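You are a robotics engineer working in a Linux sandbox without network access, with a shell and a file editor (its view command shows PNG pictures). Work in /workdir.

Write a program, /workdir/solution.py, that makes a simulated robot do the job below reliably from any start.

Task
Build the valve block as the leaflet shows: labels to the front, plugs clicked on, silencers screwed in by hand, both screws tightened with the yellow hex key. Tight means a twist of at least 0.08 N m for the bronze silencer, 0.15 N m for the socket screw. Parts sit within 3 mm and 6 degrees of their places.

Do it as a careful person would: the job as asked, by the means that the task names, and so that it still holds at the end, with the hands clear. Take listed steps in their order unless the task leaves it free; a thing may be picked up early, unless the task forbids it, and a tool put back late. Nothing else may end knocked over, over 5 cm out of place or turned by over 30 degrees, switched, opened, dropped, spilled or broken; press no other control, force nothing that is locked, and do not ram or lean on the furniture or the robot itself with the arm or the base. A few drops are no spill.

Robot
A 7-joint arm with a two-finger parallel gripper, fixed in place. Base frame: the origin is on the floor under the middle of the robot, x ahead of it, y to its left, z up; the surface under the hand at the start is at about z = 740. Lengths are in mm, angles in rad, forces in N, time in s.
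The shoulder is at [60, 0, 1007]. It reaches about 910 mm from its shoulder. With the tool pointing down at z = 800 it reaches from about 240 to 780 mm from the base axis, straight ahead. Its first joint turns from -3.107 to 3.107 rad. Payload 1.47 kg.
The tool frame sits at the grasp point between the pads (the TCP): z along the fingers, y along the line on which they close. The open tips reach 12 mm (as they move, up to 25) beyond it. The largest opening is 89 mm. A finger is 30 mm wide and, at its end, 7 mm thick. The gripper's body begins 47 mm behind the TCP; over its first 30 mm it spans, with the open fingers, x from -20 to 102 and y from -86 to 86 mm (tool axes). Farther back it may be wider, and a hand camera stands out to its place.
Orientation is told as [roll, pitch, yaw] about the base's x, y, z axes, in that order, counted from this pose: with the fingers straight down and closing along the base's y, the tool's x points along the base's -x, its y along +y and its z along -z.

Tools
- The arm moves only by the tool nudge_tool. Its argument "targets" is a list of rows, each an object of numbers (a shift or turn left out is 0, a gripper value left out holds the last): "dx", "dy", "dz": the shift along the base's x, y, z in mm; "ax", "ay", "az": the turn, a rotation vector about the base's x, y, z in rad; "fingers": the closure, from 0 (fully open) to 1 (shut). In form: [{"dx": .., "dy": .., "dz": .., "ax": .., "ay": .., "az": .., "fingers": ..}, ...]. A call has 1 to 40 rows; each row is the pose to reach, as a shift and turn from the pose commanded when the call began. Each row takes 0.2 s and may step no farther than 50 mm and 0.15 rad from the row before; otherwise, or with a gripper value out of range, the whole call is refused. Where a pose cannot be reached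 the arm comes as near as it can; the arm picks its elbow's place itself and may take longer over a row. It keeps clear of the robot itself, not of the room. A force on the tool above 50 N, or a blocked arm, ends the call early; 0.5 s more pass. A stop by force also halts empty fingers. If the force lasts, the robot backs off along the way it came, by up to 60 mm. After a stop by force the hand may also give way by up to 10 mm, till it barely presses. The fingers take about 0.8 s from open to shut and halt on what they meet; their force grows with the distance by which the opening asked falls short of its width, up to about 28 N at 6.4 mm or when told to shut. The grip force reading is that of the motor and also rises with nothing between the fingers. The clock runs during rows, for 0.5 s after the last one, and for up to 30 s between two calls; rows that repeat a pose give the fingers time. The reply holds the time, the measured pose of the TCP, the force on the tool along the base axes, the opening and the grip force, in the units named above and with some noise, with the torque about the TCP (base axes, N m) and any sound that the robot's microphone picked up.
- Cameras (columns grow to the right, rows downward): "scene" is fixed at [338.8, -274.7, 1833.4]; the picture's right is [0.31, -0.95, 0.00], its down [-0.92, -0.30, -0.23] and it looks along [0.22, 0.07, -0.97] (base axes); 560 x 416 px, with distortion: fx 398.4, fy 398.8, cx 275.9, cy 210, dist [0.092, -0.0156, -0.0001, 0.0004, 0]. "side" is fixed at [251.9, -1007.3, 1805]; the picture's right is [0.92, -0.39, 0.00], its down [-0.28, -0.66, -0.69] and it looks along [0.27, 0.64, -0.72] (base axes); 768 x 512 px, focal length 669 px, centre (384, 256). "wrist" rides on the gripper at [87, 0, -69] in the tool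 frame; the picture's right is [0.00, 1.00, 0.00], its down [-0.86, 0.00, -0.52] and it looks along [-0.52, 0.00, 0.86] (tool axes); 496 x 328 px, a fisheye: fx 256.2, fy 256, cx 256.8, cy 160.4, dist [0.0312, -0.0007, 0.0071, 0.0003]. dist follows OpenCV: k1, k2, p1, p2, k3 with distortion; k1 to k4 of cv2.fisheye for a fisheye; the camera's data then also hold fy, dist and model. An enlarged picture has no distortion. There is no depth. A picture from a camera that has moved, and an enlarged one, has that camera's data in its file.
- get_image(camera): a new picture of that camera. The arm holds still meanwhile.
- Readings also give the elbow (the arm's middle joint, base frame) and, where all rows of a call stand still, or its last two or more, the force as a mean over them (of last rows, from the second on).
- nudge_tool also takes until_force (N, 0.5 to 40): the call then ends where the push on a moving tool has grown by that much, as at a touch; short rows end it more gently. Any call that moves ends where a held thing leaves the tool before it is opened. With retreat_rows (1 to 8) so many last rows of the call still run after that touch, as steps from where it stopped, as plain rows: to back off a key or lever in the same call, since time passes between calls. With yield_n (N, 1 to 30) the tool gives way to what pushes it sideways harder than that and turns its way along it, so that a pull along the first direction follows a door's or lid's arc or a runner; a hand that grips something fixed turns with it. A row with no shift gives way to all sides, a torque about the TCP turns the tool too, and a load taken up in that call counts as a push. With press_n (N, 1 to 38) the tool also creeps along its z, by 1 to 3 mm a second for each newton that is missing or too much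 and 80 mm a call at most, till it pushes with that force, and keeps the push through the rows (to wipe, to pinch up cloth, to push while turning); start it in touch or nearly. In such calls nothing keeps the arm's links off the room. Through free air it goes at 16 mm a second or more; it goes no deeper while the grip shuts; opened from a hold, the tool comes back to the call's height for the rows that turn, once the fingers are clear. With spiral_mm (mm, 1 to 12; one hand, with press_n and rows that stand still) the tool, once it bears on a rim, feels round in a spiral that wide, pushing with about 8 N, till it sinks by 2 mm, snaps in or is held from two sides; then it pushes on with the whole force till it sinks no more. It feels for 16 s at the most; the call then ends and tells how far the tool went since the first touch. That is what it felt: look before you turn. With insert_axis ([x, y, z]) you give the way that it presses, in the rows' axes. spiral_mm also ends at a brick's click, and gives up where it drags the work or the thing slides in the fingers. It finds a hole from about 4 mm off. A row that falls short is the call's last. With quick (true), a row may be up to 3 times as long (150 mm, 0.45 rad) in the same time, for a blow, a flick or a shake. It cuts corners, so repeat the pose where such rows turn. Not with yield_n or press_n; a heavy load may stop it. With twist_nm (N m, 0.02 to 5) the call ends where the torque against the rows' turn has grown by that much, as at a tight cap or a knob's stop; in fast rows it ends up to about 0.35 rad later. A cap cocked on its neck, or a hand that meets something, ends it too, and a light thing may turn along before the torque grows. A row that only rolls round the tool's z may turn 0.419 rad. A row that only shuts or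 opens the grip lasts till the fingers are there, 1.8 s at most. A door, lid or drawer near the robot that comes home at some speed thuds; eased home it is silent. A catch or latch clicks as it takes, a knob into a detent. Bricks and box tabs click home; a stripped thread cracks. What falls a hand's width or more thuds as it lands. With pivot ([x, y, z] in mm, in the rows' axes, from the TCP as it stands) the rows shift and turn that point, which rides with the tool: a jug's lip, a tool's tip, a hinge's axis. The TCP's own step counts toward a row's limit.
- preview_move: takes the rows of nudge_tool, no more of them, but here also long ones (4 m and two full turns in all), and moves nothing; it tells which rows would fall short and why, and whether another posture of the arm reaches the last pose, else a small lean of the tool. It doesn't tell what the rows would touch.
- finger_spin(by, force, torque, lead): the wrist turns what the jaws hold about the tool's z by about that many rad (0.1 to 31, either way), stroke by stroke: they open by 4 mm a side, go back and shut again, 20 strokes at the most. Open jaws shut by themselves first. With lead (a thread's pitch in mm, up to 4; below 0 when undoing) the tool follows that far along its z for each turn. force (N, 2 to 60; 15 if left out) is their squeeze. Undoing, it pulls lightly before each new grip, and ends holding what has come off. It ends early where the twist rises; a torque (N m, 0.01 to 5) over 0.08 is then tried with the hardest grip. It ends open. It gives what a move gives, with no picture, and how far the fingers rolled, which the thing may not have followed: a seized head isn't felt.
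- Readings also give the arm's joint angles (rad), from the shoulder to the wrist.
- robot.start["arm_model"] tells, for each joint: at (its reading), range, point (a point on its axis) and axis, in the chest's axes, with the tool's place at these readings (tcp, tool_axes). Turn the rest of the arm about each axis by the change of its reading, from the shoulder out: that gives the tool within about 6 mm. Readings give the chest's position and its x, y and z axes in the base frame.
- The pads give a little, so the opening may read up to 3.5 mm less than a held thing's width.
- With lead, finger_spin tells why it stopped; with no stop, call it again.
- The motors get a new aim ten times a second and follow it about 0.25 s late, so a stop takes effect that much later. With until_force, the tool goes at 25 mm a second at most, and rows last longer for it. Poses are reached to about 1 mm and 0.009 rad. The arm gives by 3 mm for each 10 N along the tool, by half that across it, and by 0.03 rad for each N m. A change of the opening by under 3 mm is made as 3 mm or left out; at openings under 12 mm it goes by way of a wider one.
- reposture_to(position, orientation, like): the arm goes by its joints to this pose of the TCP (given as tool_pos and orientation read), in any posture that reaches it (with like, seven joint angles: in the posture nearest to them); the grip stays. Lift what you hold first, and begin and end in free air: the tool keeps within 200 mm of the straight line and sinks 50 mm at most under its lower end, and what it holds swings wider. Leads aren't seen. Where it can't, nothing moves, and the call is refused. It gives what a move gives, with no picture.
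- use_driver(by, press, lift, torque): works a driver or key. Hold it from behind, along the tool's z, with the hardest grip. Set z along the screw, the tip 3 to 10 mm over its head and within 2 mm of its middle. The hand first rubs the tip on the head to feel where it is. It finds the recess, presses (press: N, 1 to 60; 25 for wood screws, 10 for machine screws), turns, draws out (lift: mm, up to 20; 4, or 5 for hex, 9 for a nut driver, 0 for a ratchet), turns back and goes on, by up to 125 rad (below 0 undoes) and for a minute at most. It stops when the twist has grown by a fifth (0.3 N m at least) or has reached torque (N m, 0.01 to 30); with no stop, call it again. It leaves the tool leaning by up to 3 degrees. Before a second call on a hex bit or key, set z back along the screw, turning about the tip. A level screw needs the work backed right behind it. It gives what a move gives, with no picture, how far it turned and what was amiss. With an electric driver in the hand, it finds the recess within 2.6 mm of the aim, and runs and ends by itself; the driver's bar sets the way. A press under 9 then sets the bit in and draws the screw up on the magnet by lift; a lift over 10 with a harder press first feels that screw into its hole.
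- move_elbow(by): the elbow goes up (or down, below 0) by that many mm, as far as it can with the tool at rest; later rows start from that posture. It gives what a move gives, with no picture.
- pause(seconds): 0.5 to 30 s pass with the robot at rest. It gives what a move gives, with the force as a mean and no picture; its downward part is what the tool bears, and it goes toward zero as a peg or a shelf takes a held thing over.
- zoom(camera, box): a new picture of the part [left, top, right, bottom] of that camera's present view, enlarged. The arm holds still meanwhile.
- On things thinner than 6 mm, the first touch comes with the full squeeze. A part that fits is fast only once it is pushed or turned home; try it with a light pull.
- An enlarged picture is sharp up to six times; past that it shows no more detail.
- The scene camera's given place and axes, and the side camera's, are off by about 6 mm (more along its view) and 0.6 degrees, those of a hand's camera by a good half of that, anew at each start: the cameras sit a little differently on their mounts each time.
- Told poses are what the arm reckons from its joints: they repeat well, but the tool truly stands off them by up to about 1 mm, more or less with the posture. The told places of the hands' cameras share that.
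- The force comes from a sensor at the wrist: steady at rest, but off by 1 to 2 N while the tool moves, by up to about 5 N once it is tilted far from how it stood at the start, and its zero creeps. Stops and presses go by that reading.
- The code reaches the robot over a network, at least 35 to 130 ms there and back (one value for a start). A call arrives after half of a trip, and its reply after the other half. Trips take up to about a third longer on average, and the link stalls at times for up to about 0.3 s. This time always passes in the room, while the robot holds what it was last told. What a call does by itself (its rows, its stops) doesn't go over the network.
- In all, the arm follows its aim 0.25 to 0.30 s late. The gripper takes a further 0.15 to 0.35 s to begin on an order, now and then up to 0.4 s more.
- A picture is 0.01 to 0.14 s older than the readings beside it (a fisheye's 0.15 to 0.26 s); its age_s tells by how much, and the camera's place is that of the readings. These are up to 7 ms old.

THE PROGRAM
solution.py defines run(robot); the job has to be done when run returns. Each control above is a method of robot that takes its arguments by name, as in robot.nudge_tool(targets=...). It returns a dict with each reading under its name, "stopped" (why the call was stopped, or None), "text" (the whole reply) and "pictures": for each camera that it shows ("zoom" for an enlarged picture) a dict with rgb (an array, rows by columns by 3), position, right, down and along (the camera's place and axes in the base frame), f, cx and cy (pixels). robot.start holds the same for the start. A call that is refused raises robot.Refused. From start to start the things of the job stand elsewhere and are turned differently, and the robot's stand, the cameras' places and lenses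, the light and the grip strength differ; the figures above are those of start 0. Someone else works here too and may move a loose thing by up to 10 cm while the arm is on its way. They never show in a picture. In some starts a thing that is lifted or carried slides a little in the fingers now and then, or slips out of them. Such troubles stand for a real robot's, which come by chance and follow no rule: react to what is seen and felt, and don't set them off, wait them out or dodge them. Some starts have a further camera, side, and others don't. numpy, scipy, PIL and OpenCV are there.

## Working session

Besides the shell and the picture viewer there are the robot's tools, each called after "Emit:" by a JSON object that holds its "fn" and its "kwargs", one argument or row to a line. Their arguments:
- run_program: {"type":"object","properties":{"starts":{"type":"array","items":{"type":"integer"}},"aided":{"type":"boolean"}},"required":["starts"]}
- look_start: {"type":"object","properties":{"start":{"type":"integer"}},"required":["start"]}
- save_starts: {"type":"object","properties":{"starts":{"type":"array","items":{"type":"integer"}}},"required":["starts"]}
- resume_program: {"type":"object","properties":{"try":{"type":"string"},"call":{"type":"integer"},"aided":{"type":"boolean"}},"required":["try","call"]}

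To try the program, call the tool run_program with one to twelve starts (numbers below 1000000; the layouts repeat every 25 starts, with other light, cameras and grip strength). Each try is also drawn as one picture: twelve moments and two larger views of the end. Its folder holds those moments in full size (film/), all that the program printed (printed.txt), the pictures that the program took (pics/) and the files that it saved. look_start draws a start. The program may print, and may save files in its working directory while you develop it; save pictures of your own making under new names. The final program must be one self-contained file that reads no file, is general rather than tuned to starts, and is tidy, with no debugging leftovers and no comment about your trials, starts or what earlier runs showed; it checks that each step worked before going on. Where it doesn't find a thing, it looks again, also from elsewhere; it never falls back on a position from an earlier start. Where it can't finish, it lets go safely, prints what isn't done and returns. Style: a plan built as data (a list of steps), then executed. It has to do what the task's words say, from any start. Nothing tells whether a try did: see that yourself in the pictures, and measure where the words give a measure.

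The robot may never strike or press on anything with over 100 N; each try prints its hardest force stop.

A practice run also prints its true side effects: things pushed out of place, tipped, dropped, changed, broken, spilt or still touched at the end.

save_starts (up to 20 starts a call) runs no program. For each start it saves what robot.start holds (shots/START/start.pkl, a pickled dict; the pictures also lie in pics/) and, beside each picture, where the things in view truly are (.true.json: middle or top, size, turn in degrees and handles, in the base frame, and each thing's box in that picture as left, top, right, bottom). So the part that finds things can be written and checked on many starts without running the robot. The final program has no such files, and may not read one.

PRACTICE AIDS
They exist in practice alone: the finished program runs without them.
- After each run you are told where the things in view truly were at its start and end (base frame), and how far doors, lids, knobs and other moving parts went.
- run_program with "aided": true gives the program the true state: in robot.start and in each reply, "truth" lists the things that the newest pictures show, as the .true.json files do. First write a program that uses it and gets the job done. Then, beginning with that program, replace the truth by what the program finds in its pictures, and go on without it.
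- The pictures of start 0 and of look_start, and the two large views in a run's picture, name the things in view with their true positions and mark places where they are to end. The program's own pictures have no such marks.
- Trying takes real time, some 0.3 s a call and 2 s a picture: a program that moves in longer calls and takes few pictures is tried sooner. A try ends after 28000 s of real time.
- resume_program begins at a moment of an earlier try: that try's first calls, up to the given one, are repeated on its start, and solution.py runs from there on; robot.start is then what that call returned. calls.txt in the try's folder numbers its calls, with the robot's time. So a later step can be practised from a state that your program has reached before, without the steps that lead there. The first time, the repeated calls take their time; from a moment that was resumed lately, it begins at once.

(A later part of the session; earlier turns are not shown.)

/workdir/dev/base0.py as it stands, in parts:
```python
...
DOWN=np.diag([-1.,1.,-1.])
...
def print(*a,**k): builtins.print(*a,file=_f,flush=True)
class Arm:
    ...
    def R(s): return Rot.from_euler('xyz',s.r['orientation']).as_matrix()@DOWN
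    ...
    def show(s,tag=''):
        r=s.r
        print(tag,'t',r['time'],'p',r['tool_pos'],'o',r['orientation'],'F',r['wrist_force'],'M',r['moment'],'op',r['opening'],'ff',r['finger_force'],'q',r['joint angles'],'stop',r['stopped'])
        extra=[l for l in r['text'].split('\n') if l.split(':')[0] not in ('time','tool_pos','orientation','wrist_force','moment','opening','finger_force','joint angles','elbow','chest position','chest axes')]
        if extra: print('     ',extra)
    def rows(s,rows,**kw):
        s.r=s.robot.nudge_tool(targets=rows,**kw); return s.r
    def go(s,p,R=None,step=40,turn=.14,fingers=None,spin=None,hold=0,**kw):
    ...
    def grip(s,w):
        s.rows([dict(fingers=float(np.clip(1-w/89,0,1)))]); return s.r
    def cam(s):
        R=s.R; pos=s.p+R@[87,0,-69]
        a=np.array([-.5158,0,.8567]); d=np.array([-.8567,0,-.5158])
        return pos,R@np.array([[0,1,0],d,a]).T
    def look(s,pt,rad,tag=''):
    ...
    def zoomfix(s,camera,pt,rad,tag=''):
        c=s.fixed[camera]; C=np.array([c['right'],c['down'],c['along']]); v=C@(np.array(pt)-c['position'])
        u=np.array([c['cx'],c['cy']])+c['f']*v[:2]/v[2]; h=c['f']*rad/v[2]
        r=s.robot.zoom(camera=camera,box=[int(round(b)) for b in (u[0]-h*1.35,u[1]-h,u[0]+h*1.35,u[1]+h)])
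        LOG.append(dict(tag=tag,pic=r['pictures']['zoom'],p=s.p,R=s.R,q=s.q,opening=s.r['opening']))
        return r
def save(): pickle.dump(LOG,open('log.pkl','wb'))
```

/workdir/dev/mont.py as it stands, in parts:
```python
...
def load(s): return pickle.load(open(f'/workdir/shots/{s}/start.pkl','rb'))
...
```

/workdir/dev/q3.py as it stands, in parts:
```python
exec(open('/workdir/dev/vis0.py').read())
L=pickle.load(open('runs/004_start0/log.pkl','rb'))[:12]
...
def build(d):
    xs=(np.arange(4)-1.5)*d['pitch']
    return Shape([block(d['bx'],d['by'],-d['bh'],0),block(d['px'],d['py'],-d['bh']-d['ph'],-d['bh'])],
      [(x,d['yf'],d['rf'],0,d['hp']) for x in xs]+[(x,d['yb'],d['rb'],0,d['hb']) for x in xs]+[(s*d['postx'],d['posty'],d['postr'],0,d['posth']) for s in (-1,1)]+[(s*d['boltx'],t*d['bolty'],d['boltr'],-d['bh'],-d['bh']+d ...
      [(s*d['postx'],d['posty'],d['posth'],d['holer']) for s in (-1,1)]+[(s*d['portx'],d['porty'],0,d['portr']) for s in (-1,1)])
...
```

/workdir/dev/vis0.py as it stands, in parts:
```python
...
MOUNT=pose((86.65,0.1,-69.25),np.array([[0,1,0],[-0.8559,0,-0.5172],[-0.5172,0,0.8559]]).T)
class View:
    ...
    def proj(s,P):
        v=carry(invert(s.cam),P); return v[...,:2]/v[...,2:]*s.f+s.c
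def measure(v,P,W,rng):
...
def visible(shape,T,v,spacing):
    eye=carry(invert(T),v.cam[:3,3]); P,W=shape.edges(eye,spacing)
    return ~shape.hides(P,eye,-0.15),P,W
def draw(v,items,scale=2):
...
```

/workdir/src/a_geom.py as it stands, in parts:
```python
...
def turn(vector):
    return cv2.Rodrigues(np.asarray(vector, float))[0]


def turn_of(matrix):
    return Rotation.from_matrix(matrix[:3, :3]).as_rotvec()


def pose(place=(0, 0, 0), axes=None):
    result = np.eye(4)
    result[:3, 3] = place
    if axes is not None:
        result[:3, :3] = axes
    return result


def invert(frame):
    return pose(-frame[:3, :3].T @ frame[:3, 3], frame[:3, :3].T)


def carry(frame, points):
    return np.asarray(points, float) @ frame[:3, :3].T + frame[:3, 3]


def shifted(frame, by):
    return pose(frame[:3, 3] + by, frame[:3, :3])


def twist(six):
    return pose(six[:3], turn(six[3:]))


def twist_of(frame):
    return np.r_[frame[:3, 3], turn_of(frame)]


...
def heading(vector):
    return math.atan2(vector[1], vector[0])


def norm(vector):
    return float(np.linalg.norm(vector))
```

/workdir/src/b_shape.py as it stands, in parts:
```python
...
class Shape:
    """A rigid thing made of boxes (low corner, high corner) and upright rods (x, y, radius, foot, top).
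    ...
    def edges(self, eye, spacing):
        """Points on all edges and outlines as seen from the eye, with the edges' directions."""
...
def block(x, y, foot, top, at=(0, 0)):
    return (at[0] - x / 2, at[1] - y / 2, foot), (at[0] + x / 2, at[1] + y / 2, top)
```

View /workdir/view/a.png

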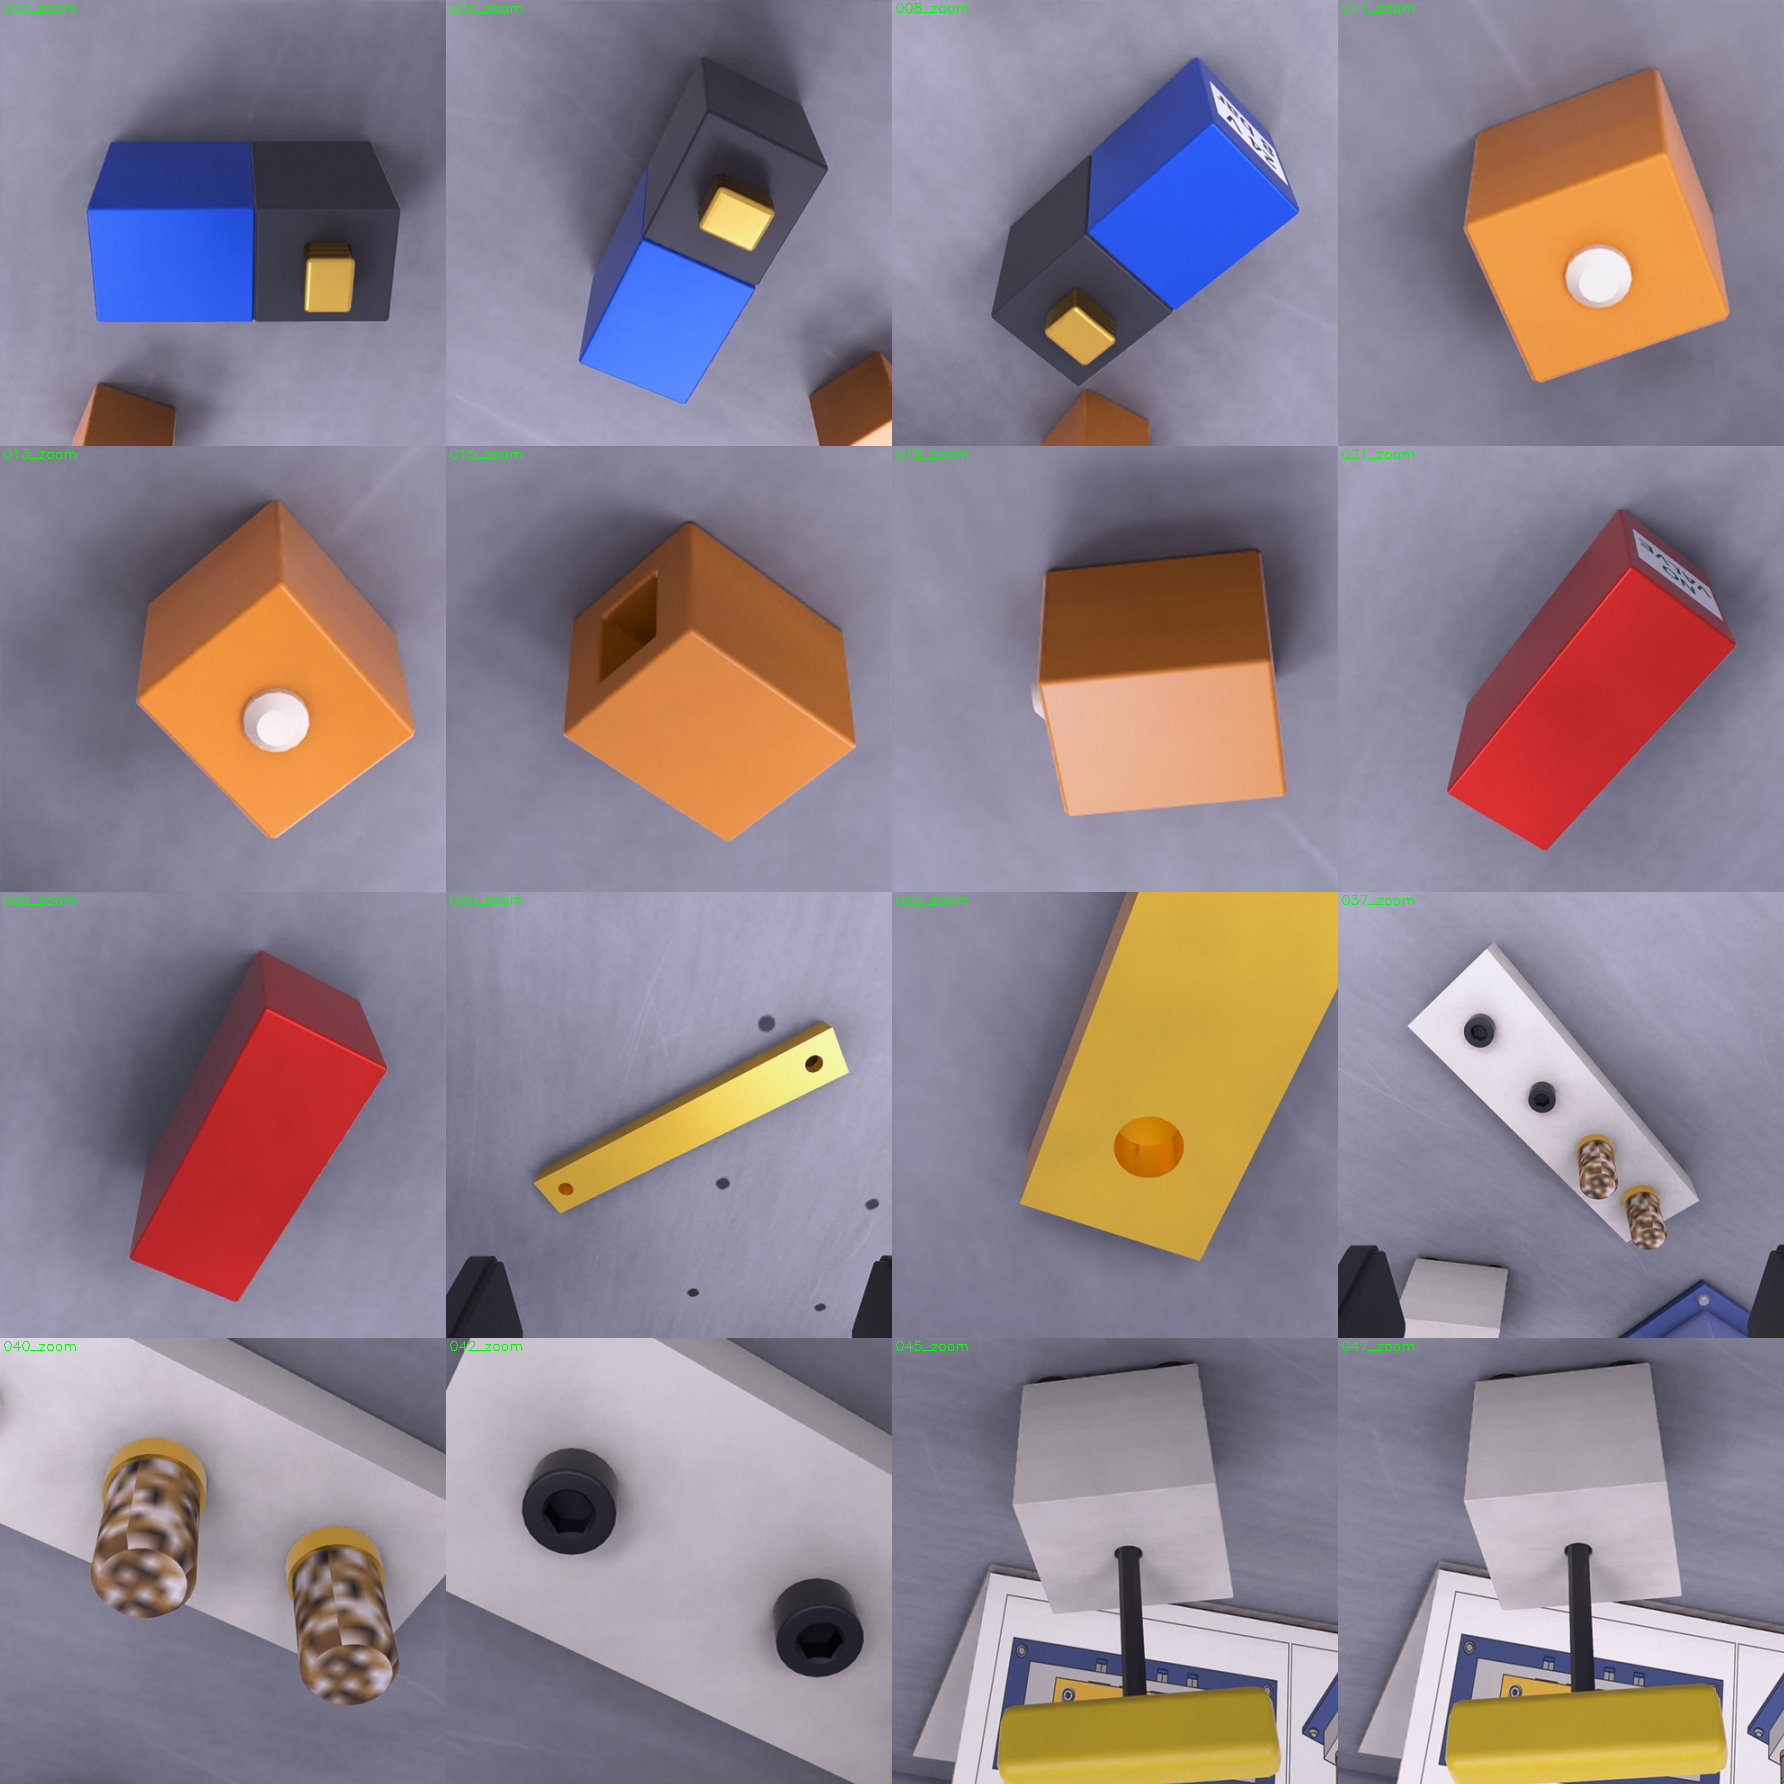

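```bash
cd /workdir; tail -6 runs/005_start0/log.txt | cut -c1-420; cat > dev/dims.py <<'E'
exec(open('/workdir/dev/vis0.py').read())
def fitdims(V,build,D,T0,fixed=(),sp=1.0371,rngs=(14,12,9,7,5,4,3,3,2,2),shared=(.3,.3,.3,.002,.002,.002),flat=True):
    names=[n for n in D if n not in fixed]; nd=len(names); nv=len(V); D=dict(D)
    T=T0.copy(); E=np.zeros((nv,6))
    for it,rng in enumerate(rngs):
        sh=build(D); Js=[];rs=[]
        for k,v in enumerate(V):
            Tk=T@twist(E[k]); ok,P,W=visible(sh,Tk,v,sp); eye=carry(invert(Tk),v.cam[:3,3])
            u,n,g=measure(v,carry(Tk,P),W@Tk[:3,:3].T,rng); ok&=g>0
            f=lambda PP,TT:((v.proj(carry(TT,PP[ok]))-u[ok])*n[ok]).sum(1)
            r=f(P,Tk); J=np.zeros((len(r),nd+6+6*nv))
            for j in range(6):
                e=np.zeros(6); e[j]=1e-4; J[:,nd+j]=J[:,nd+6+6*k+j]=(f(P,Tk@twist(e))-r)/1e-4
            for j,nm in enumerate(names):
                d=dict(D); d[nm]+=1e-5; P2=build(d).edges(eye,sp)[0]
                if len(P2)==len(P): J[:,j]=(f(P2,Tk)-r)/1e-5
            w=np.minimum(g[ok],12)/12/(1+(r/(rng*0.3))**2)/4
            Js.append(J*np.sqrt(w)[:,None]); rs.append(r*np.sqrt(w))
        J=np.vstack(Js); r=np.concatenate(rs)
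        pr=np.r_[np.full(nd,1e3 if it<2 else 1.5),[.3,.3,.3,30,30,30],np.tile(1/np.array(shared),nv)]
        b=J.T@r+pr**2*np.r_[np.zeros(nd+6),E.ravel()]
        dx=-np.linalg.solve(J.T@J+np.diag(pr**2),b)
        for j,nm in enumerate(names): D[nm]+=dx[j]
        T=T@twist(dx[nd:nd+6]); E+=dx[nd+6:].reshape(-1,6)
    print({k:round(float(x),2) for k,x in D.items()}); print('  pose',T[:3,3],np.degrees(heading(T[:3,0])).round(1),T[:3,2])
    return [draw(v,[(build(D),T@twist(E[k]))],1) for k,v in enumerate(V)]
E
cat > dev/q5.py <<'E'
exec(open('/workdir/dev/dims.py').read())
L=pickle.load(open('runs/005_start0/log.pkl','rb')); _,C,M=pickle.load(open('dev/q4.pkl','rb'))
def views(*tags): 
    V=[View(l['pic']) for l in L if l['tag'] in tags]
    for v in V: v.cam=v.told@C
    return V
at=lambda x,y,a,z=742:pose((x,y,z),turn(Z*math.radians(a)))
out=[]
out+=fitdims(views('valve'),lambda d:Shape([((-d['w']/2,-d['l']/2,0),(d['w']/2,d['s'],d['h'])),((-d['w']/2,d['s'],0),(d['w']/2,d['l']/2,d['h'])),block(d['tw'],d['tl'],d['h'],d['h']+d['th'],(0,d['ty']))]),dict(w=22,l=52,h=34,s=2,tw=10,tl=7.5,th=7,ty=14),at(658,73,-76))[:2]
pl=lambda d:Shape([block(d['w'],d['l'],0,d['h'])],[(0,0,d['r'],d['h'],d['h']+d['e'])])
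out+=fitdims(views('plug'),pl,dict(w=18,l=20,h=24,r=2.5,e=1),at(645,10,-99),rngs=(30,20,14,9,6,4,3,3))[:1]
out+=fitdims(views('block'),lambda d:Shape([block(d['w'],d['l'],0,d['h'])]),dict(w=22,l=52,h=34),at(676,314,173))[:1]
out+=fitdims(views('bar','barend'),lambda d:Shape([block(d['l'],d['w'],0,d['h'])],rings=[(s*d['x'],0,d['h'],d['r']) for s in(-1,1)]),dict(w=26,l=184,h=14,x=78,r=4.6),at(390,-218,39))[1:]
out+=fitdims(views('holder','sil','screw'),lambda d:Shape([block(d['l'],d['w'],d['z'],26)],[(x*d['p'],0,d['cr'],26,26+d['ch']) for x in(-1.5,-.5)]+[(x*d['p'],0,d['sr'],26+d['ch'],26+d['sh']) for x in(-1.5,-.5)]+[(x*d['p'],0,d['hr'],26,26+d['hh']) for x in(1.5,.5)]),dict(w=50,l=170,z=1,p=42,cr=10,ch=5,sr=8.5,sh=32,hr=6.5,hh=8),at(542,-484,-101))
out+=fitdims(views('key'),lambda d:Shape([block(d['w'],d['w'],d['z'],52),block(d['l'],d['hw'],d['hz'],d['ht'])],[(0,0,d['r'],52,d['hz'])]),dict(w=64,z=2,l=76,hw=16,hz=98,ht=114,r=3.3),at(711,-446,-59))[:1]
Image.fromarray(np.vstack([np.hstack(out[i:i+3]) for i in (0,3,6)])).save('view/a.png')
E
python3 dev/q5.py
```

```text
screw t 48.0 p [552.5, -517.8, 828.7] o [0.0, 0.0, 0.351] F [-0.4, -0.3, 0.0] M [0.04, -0.07, 0.0] op 88.8 ff 0.1 q [2.136, -1.196, -2.552, 0.66, -0.553, 1.386, 2.138] stop None
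      ["joints allow a turn about the tool's z of: [1.047, -5.236]"]
key t 50.2 p [554.4, -515.0, 884.0] o [-0.005, -0.003, 0.352] F [-0.2, 0.1, 0.2] M [-0.02, -0.03, 0.0] op 88.8 ff 0.0 q [2.225, -1.227, -2.576, 0.403, -0.529, 1.564, 2.084] stop None
      ['out of reach, approached as far as the arm can: row 1 (row 1: the arm is stretched; short by 33.0 mm and 0.052 rad)', "joints allow a turn about the tool's z of: [1.047, -5.061]"]
key t 51.1 p [555.4, -514.3, 885.0] o [-0.005, -0.003, 0.37] F [-0.1, -0.3, 0.2] M [0.04, -0.01, 0.0] op 88.8 ff 0.0 q [2.224, -1.222, -2.569, 0.412, -0.532, 1.56, 2.072] stop None
      ['out of reach, approached as far as the arm can: row 1 (row 1: the arm is stretched; short by 17.0 mm and 0.122 rad)', "joints allow a turn about the tool's z of: [1.047, -5.061]"]
{'w': 21.4, 'l': 51.48, 'h': 34.24, 's': 1.82, 'tw': 9.7, 'tl': 7.72, 'th': 6.55, 'ty': 14.16}
  pose [657.233  72.699 741.793] -75.9 [-0.003 -0.004  1.   ]
{'w': 17.47, 'l': 19.64, 'h': 23.95, 'r': 3.0, 'e': 1.12}
  pose [645.178   8.989 743.   ] -99.1 [0.002 0.003 1.   ]
{'w': 21.52, 'l': 51.44, 'h': 33.94}
  pose [675.49  314.009 742.595] 173.1 [0.003 0.002 1.   ]
{'w': 25.63, 'l': 181.58, 'h': 0.0, 'x': 76.69, 'r': 4.37}
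  pose [ 390.318 -219.242  759.617] 39.2 [ 0.013 -0.001  1.   ]
{'w': 50.6, 'l': 172.15, 'z': 2.8, 'p': 42.53, 'cr': 10.06, 'ch': 6.1, 'sr': 9.11, 'sh': 30.44, 'hr': 6.56, 'hh': 7.68}
  pose [ 543.054 -482.973  739.405] -100.2 [ 0.003 -0.002  1.   ]
{'w': 64.45, 'z': 3.25, 'l': 76.58, 'hw': 13.19, 'hz': 97.85, 'ht': 114.04, 'r': 3.46}
  pose [ 712.769 -443.824  740.044] -59.3 [ 0.001 -0.003  1.   ]
```

View /workdir/view/a.png

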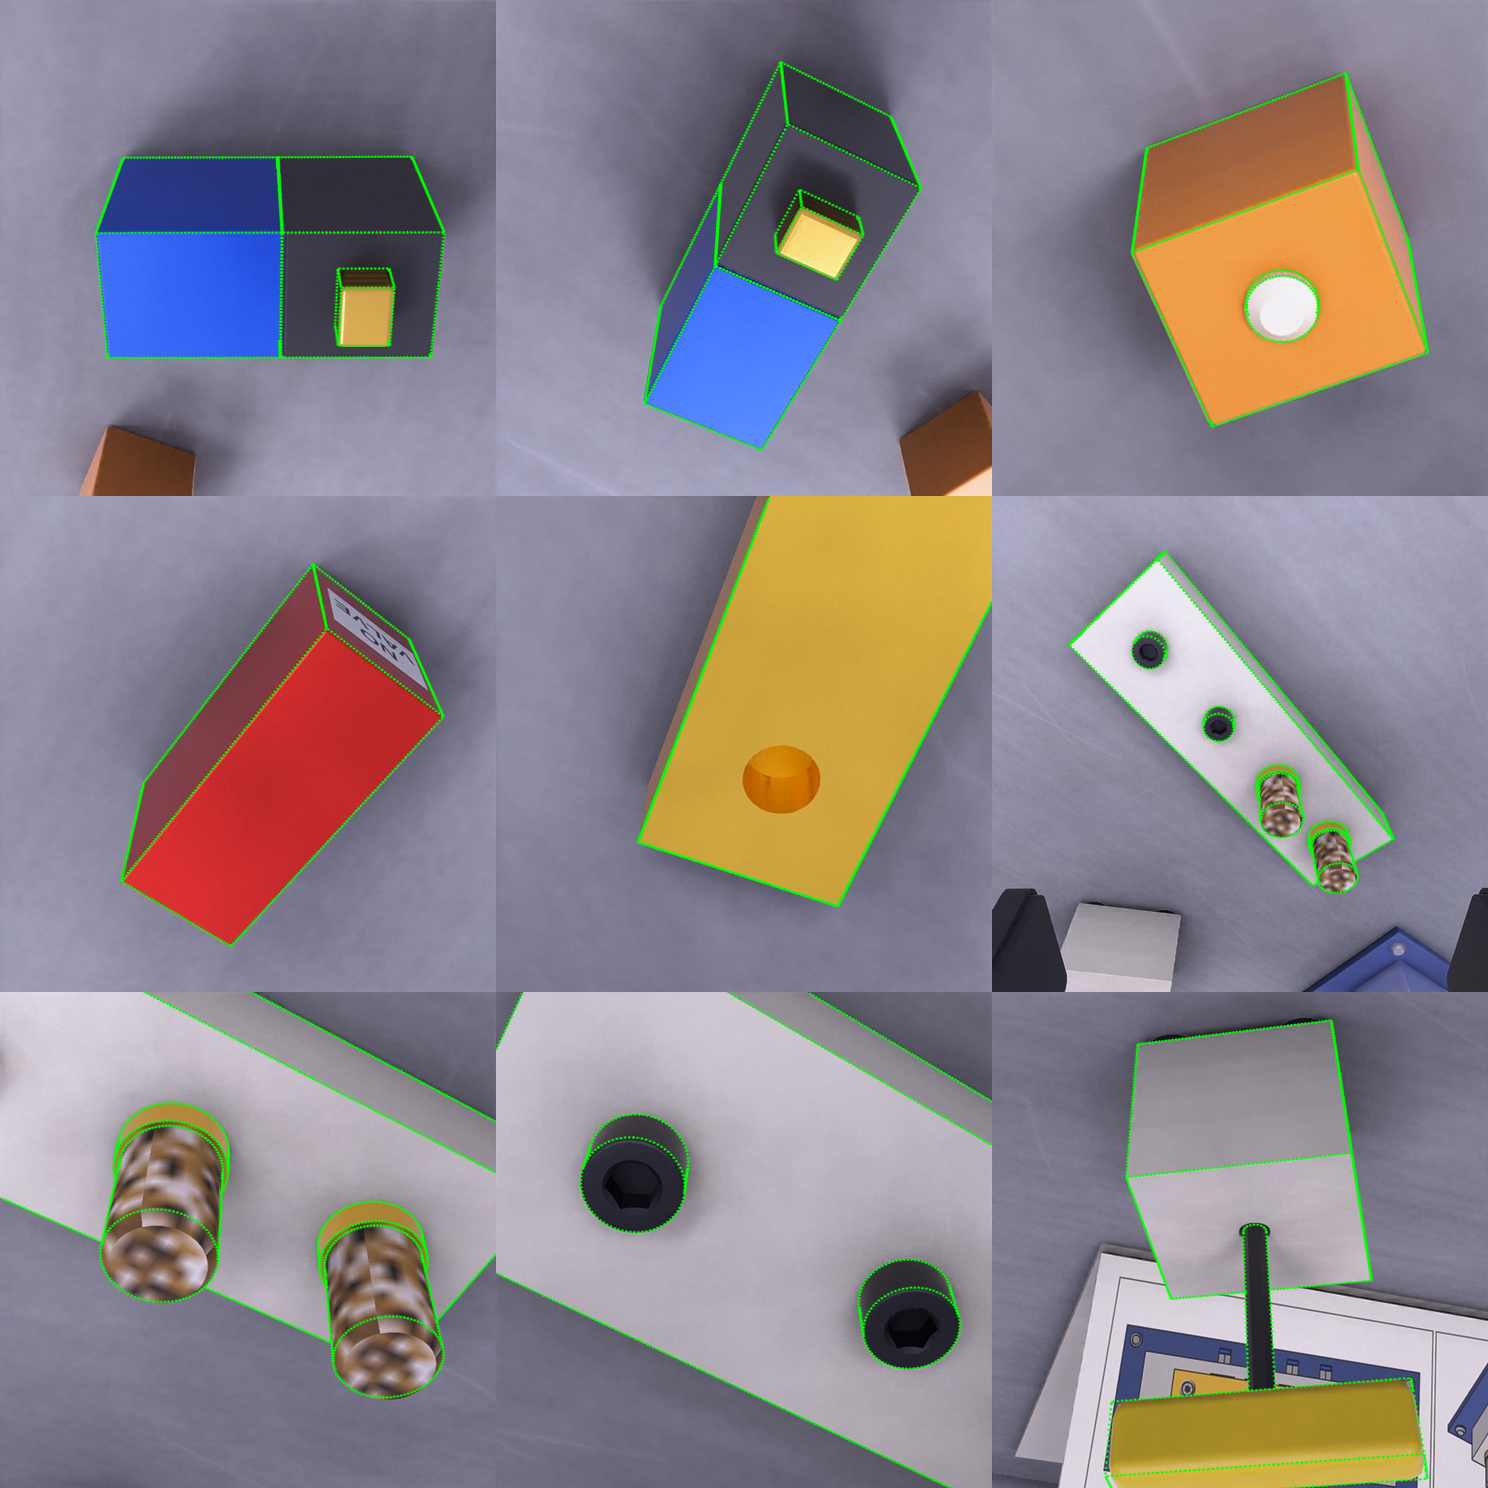

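```bash
cd /workdir
cat > dev/q6.py <<'E'
exec(open('/workdir/dev/dims.py').read())
L=pickle.load(open('runs/004_start0/log.pkl','rb')); _,C,M=pickle.load(open('dev/q4.pkl','rb'))
C=pose((0,0,0))@C
# shift gauge by 2 mm along tool z (top is at 776)
mount=shifted(MOUNT@C,(0,0,2))
print(mount)
def hand(w):
    tip=12+math.sqrt(55**2-(w/2-9)**2)-42.04; b=[]
    for s in (-1,1):
        for x,y0,y1,z0,z1 in [(15,0,7,tip-18,tip),(15,0,13,tip-45,tip-18)]:
            ys=sorted((s*(w/2+y0),s*(w/2+y1))); b.append(((-x,ys[0],z0),(x,ys[1],z1)))
    return Shape(b)
out=[]
for l in L:
    if l['tag'] in('fz70','fz30','fz0'):
        v=View(l['pic'],mount); v.rgb=(255*(v.rgb/255.)**0.5).astype(np.uint8); out.append(draw(v,[(hand(l['opening']),np.eye(4))],1.3))
ims=[]
for s in range(12,25):
    d=pickle.load(open(f'shots/{s}/start.pkl','rb')); ims.append(cv2.resize(d['pictures']['scene']['rgb'],(387,288),interpolation=cv2.INTER_AREA))
ims+=[ims[0]*0]*2
Image.fromarray(np.hstack(out)).save('view/a.png')
Image.fromarray(np.vstack([np.hstack(ims[i:i+5]) for i in (0,5,10)])).save('view/b.png')
E
python3 dev/q6.py
```

```text
[[ -0.005  -0.855  -0.519  86.14 ]
 [  1.     -0.001  -0.008  -3.201]
 [  0.006  -0.519   0.855 -65.084]
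 [  0.      0.      0.      1.   ]]
```

View /workdir/view/a.png

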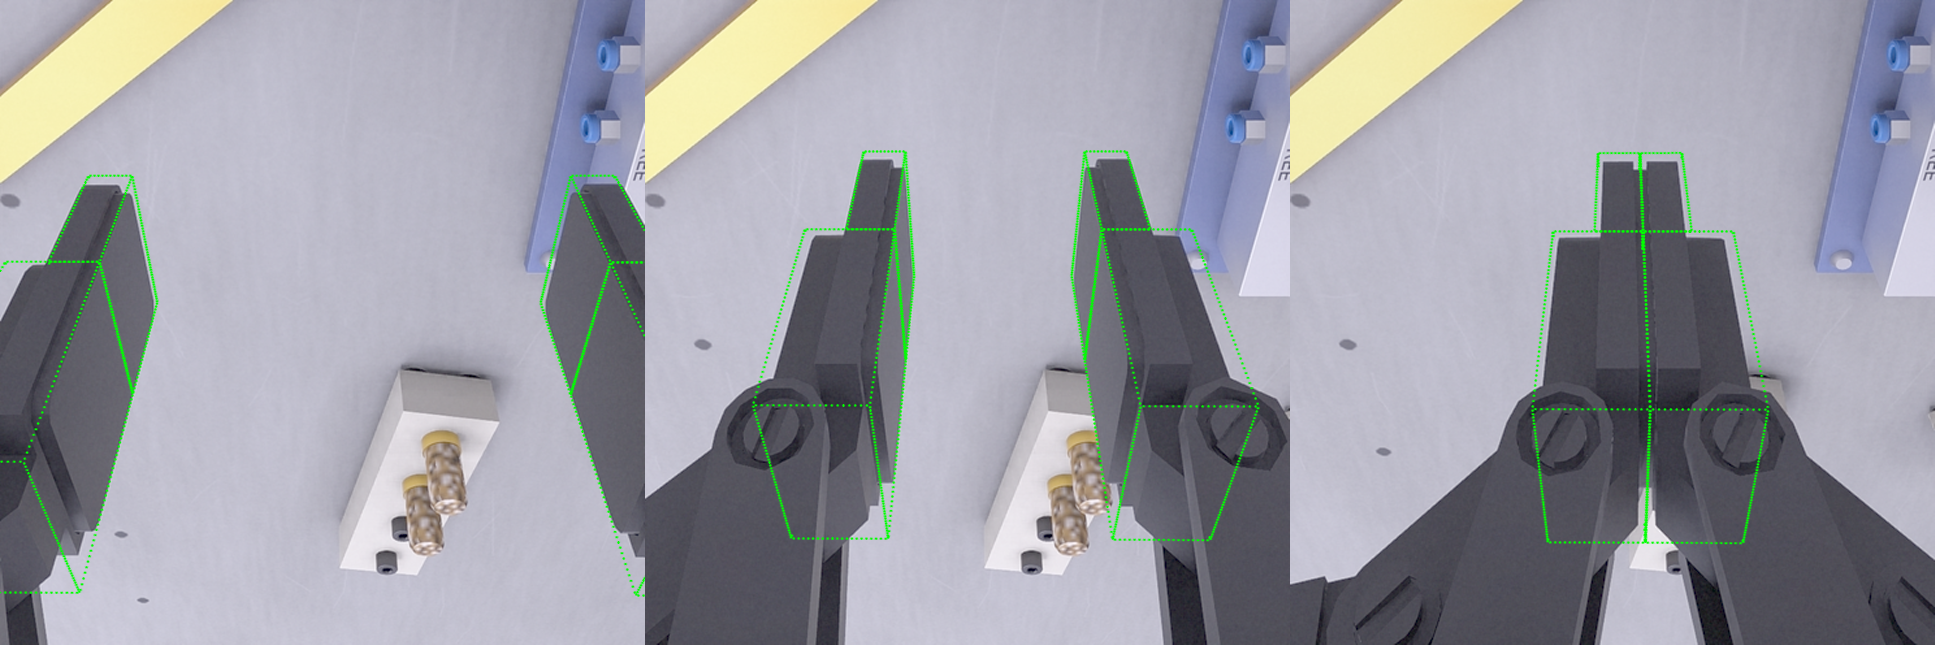

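View /workdir/view/b.png

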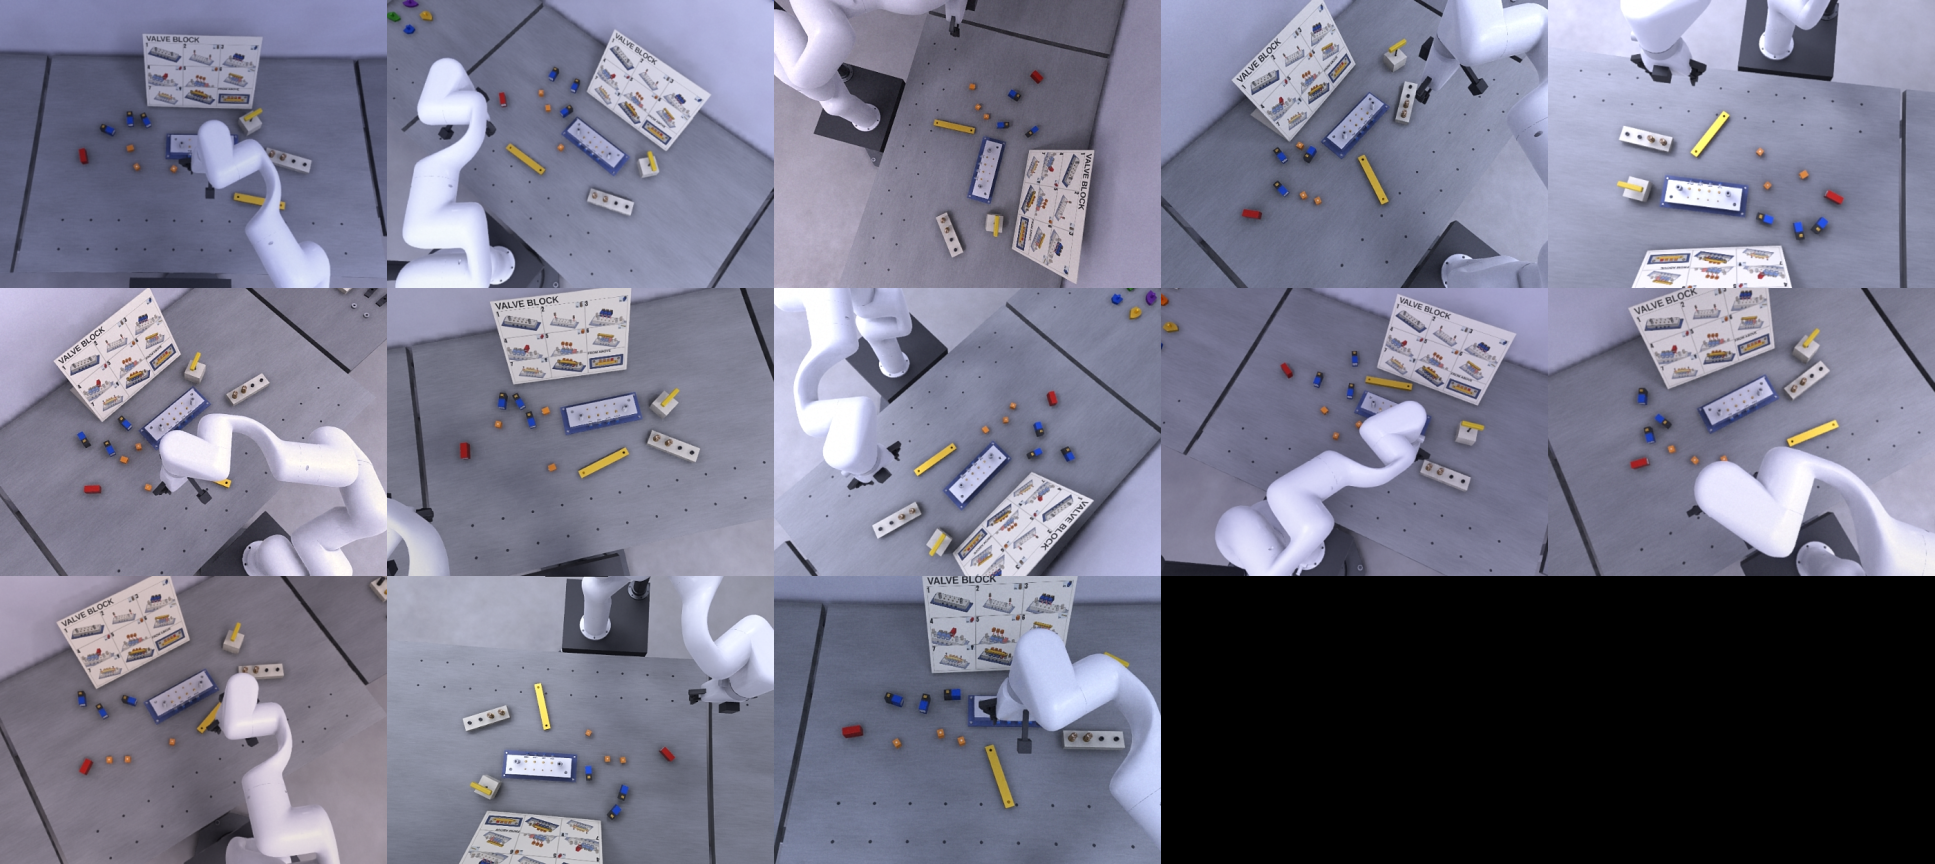

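```bash
cd /workdir; cat > src/c_kin.py <<'E'
# ---------------------------------------------------------------- the arm's geometry

SHOULDER = np.array([60.0, 0.0, 1007.0])
UPPER_ARM, FOREARM = (293.0, 52.5), (342.5, -77.5)      # along each link and across it
WRIST_ACROSS, WRIST_ALONG = 76.0, 246.8                 # from the wrist joint to the TCP
STRETCH = 643.0                                         # farthest the wrist joint is sent from the shoulder
ROLL_LIMIT = 2.9                                        # of the last joint, with room to spare
HAND_DOWN = np.diag([-1.0, 1.0, -1.0])


def joints_for(tool, stretch=STRETCH, roll_limit=ROLL_LIMIT):
    """The elbow-up joint angles that put the tool at this pose, or None."""
    upper, fore = math.hypot(*UPPER_ARM), math.hypot(*FOREARM)
    along = tool[:3, 2]
    root = tool[:3, 3] - WRIST_ALONG * along - SHOULDER
    forearm = np.array([root[0], root[1], 0.0])
    for _ in range(8):
        out = forearm - (forearm @ along) * along
        out /= norm(out) + 1e-9
        wrist = root - WRIST_ACROSS * out
        span = min(max(norm(wrist), 100.0), upper + fore - 1e-3)
        swing = heading(wrist)
        pitch = math.atan2(math.hypot(wrist[0], wrist[1]), wrist[2])
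        lift = pitch - math.acos((upper ** 2 + span ** 2 - fore ** 2) / (2 * upper * span))
        drop = pitch + math.acos((fore ** 2 + span ** 2 - upper ** 2) / (2 * fore * span))
        lift, drop = lift - math.atan2(*UPPER_ARM[::-1]), drop - math.atan2(*FOREARM[::-1])
        forearm = np.array([math.sin(drop) * math.cos(swing), math.sin(drop) * math.sin(swing), math.cos(drop)])
    bend = math.acos(np.clip(forearm @ along, -1, 1))
    if not 200 < norm(wrist) <= stretch or bend < 0.3:
        return None
    hinge, elbow = np.cross(out, along), np.array([-math.sin(swing), math.cos(swing), 0.0])
    forearm_roll = math.atan2(np.cross(elbow, hinge) @ forearm, elbow @ hinge)
    roll = math.atan2(np.cross(out, tool[:3, 0]) @ along, out @ tool[:3, 0])
    if abs(roll) > roll_limit or abs(forearm_roll) > 1.9:
        return None
    return np.array([swing, lift, 0.0, drop - lift, forearm_roll, bend, roll])


def tool_at(joints):
    """The tool's pose at these joint angles."""
    frame = pose(SHOULDER)
    links = [(Z, (0, 0, 0)), (Y, (0, 0, 0)), (Z, (UPPER_ARM[1], 0, UPPER_ARM[0])), (Y, (0, 0, 0)),
             (Z, (FOREARM[1], 0, FOREARM[0])), (Y, (-WRIST_ACROSS, 0, WRIST_ALONG)), (Z, (0, 0, 0))]
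    for (axis, reach), angle in zip(links, joints):
        frame = frame @ pose(axes=turn(axis * angle)) @ pose(reach)
    return frame @ pose(axes=turn(Z * math.pi))


def hand_down(place, yaw):
    return pose(place, turn(Z * yaw) @ HAND_DOWN)


def tip_depth(opening):
    """How far the finger tips reach beyond the TCP at this opening."""
    return math.sqrt(55 ** 2 - (opening / 2 - 9) ** 2) - 30


E
cat > dev/q7.py <<'E'
exec(open('/workdir/dev/vis0.py').read()); exec(open('/workdir/src/c_kin.py').read())
for s in (0,1,6,24):
    m=pickle.load(open(f'shots/{s}/start.pkl','rb'))['arm_model']
    T=tool_at(m['at']); print(T[:3,3]-[0,0,1007]-m['tcp'],(T[:3,:3]-np.array(m['tool_axes']).T).round(3).max())
rng=np.random.default_rng(0); n=0;w=0
for i in range(500):
    T=pose((rng.uniform(350,850),rng.uniform(-400,400),rng.uniform(760,950)),turn(rng.normal(size=3)*[.5,.5,0])@turn(Z*rng.uniform(-3,3))@HAND_DOWN)
    q=joints_for(T)
    if q is not None:
        n+=1; e=twist_of(invert(T)@tool_at(q)); w=max(w,abs(e[:3]).max(),abs(e[3:]).max()*100)
print(n,w)
E
python3 dev/q7.py
```

```text
[-5.333 14.263  1.386] -0.0
[-0.104  0.126 -0.046] -0.0
[-24.299  32.09   11.303] 0.0
[-18.557  34.193  10.235] 0.0
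279 113.51701815602644
```

```bash
cd /workdir; python3 - <<'E'
s=open('src/c_kin.py').read()
s=s.replace("""(Z, (UPPER_ARM[1], 0, UPPER_ARM[0])), (Y, (0, 0, 0)),
             (Z, (FOREARM[1], 0, FOREARM[0])), (Y,""","""(Z, (UPPER_ARM[1], 0, UPPER_ARM[0])),
             (Y, (FOREARM[1], 0, FOREARM[0])), (Z, (0, 0, 0)), (Y,""")
open('src/c_kin.py','w').write(s)
E
python3 dev/q7.py
```

```text
[ 0.01  -0.07  -0.083] -0.0
[-0.04   0.076 -0.046] -0.0
[0.026 0.07  0.035] 0.0
[ 0.058  0.034 -0.032] 0.0
279 5.251630144770843
```

```bash
cd /workdir; python3 - <<'E'
s=open('src/c_kin.py').read()
s=s.replace("""    for _ in range(8):
""","""    for _ in range(25):
""").replace("""        forearm = np.array([math.sin(drop) * math.cos(swing), math.sin(drop) * math.sin(swing), math.cos(drop)])
""","""        before = forearm
        forearm = np.array([math.sin(drop) * math.cos(swing), math.sin(drop) * math.sin(swing), math.cos(drop)])
        if norm(forearm - before) < 1e-3:
            break
    else:
        return None
""")
open('src/c_kin.py','w').write(s)
E
python3 dev/q7.py | tail -1; python3 - <<'E'
exec(open('/workdir/dev/vis0.py').read())
_,C,M=pickle.load(open('/workdir/dev/q4.pkl','rb')); print(M[:3,3],heading(M[:3,0])); print(twist_of(shifted(MOUNT@C,(0,0,2))).round(4).tolist())
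E
cat > dev/base1.py <<'E'
MAN=pose((639.67,-180.19,776),turn(Z*-1.5693))
def T_of(a): return pose(a.p,a.R)
def rep(a,T):
    q=joints_for(T,646,3.0); assert q is not None,T
    a.r=a.robot.reposture_to(position=[float(v) for v in T[:3,3]],orientation=[float(v) for v in Rot.from_matrix(T[:3,:3]@DOWN).as_euler('xyz')],like=[float(v) for v in q])
    return q
def err(a,T): return np.r_[a.p-T[:3,3],1000*turn_of(a.R@T[:3,:3].T)].round(1)
def fine(a,T,n=2):
    for i in range(n):
        a.go(T[:3,3],T[:3,:3],hold=1); print('   err',err(a,T))
def sideshot(a,pt,rad=45,tag='side'):
    a.zoomfix('side',pt,rad,tag)
def begin(robot):
    a=Arm(robot); a.fixed=dict(side=dict(position=np.array([251.9,-1007.3,1805.0]),right=[0.9195,-0.3931,0],down=[-0.2832,-0.6623,-0.6936],along=[0.2727,0.6378,-0.7203],f=669.3,cx=384,cy=256)); a.show(); return a
E
cat > dev/e3.py <<'E'
def run(robot):
    a=begin(robot); t0=time.time()
    yaw=math.radians(-101-90)
    S=np.array([554.4,-421.8,766])
    T=hand_down(S+[0,0,90],math.radians(80)); q=rep(a,T); a.show('rep'); print(q,err(a,T)); fine(a,T)
    for d in ([.3,0,0],[.3,0,0],[-.3,0,0],[-.3,0,0],[0,.3,0],[0,.3,0],[0,-.3,0],[0,-.3,0]):
        p=a.p; a.rows([dict(dx=d[0],dy=d[1])]*2); print(d,a.p-p)
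    a.grip(34)
    G=hand_down(S+[0,0,12+25],math.radians(80)); fine(a,G,2); a.look(S+[0,0,15],30,'pre')
    a.grip(0); a.show('gripped'); a.look(S+[0,0,15],30,'gripped')
    a.go(a.p+[0,0,70]); a.show('lifted'); a.look(a.p+[0,0,-25],30,'held'); sideshot(a,S+[0,0,40],70)
    P=carry(MAN,(102,18,0))
    T=hand_down(P+[0,0,100],math.radians(90)); rep(a,T); a.show('over'); print(err(a,T))
    T=hand_down(P+[0,0,37+7+4],math.radians(90)); fine(a,T,3); a.look(P+[0,0,10],30,'above')
    a.go(a.p+[0,0,-12],step=2,until_force=4); a.show('touch'); a.look(P+[0,0,10],30,'touch')
    print('real',time.time()-t0)
    a.r=robot.finger_spin(by=6.3,force=15,torque=0.12,lead=1.0); a.show('spin'); print('real',time.time()-t0); sideshot(a,P+[0,0,20])
    a.r=robot.finger_spin(by=31,force=15,torque=0.12,lead=1.0); a.show('spin'); print('real',time.time()-t0); sideshot(a,P+[0,0,20])
    a.look(P+[0,0,10],30,'spun')
    save()
E
cat src/a_geom.py src/c_kin.py dev/base0.py dev/base1.py dev/e3.py > solution.py
```

```text
280 0.2378563628371353
[ 639.67  -180.192  778.096] -1.5690242886008001
[86.1404, -3.2006, -65.0843, -0.4224, -0.4336, 1.5315]
```

Emit:
{"fn": "run_program", "kwargs": {
  "starts": [0],
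  "aided": true
}}

```text
start 0: the program ran to its end; ended at 113 s after 32 calls; force stops 0; side effects: none; picture: runs/006_start0/film.png
truly, at the start (base frame, mm): air valve middle [752.0, 191.0, 760.0], turned -117.0 degrees; air valve middle [770.0, 118.0, 760.0], turned -109.0 degrees; air valve middle [658.0, 73.0, 760.0], turned -76.0 degrees; blanking block middle [676.0, 314.0, 757.0], turned 173.0 degrees; clamp bar middle [390.0, -218.0, 747.0], turned 39.0 degrees; indicator plug middle [536.0, 89.0, 749.0], turned 167.0 degrees; indicator plug middle [698.0, 125.0, 753.0], turned -64.0 degrees; indicator plug middle [645.0, 10.0, 753.0], turned -99.0 degrees; bronze silencer middle [554.0, -422.0, 778.0], turned -101.0 degrees; socket screw middle [538.0, -505.0, 761.0], turned -101.0 degrees; bronze silencer middle [546.0, -463.0, 778.0], turned -101.0 degrees; socket screw middle [531.0, -546.0, 761.0], turned -101.0 degrees
truly, at the end (base frame, mm): air valve middle [752.0, 191.0, 760.0], turned -117.0 degrees; air valve middle [770.0, 118.0, 760.0], turned -109.0 degrees; air valve middle [658.0, 73.0, 760.0], turned -76.0 degrees; blanking block middle [676.0, 314.0, 757.0], turned 173.0 degrees; clamp bar middle [390.0, -218.0, 747.0], turned 39.0 degrees; indicator plug middle [536.0, 89.0, 749.0], turned 167.0 degrees; indicator plug middle [698.0, 125.0, 753.0], turned -64.0 degrees; indicator plug middle [645.0, 10.0, 753.0], turned -99.0 degrees; bronze silencer middle [658.0, -282.0, 789.0], turned -85.0 degrees; socket screw middle [538.0, -505.0, 761.0], turned -101.0 degrees; bronze silencer middle [546.0, -464.0, 778.0], turned -101.0 degrees; socket screw middle [531.0, -546.0, 761.0], turned -101.0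 degrees; t-handle hex key middle [711.0, -446.0, 801.0], turned -59.0 degrees; key holder middle [711.0, -446.0, 766.0], turned -59.0 degrees; leaflet middle [899.0, -251.0, 873.0], turned -87.0 degrees; parts holder middle [542.0, -484.0, 753.0], turned -101.0 degrees
```

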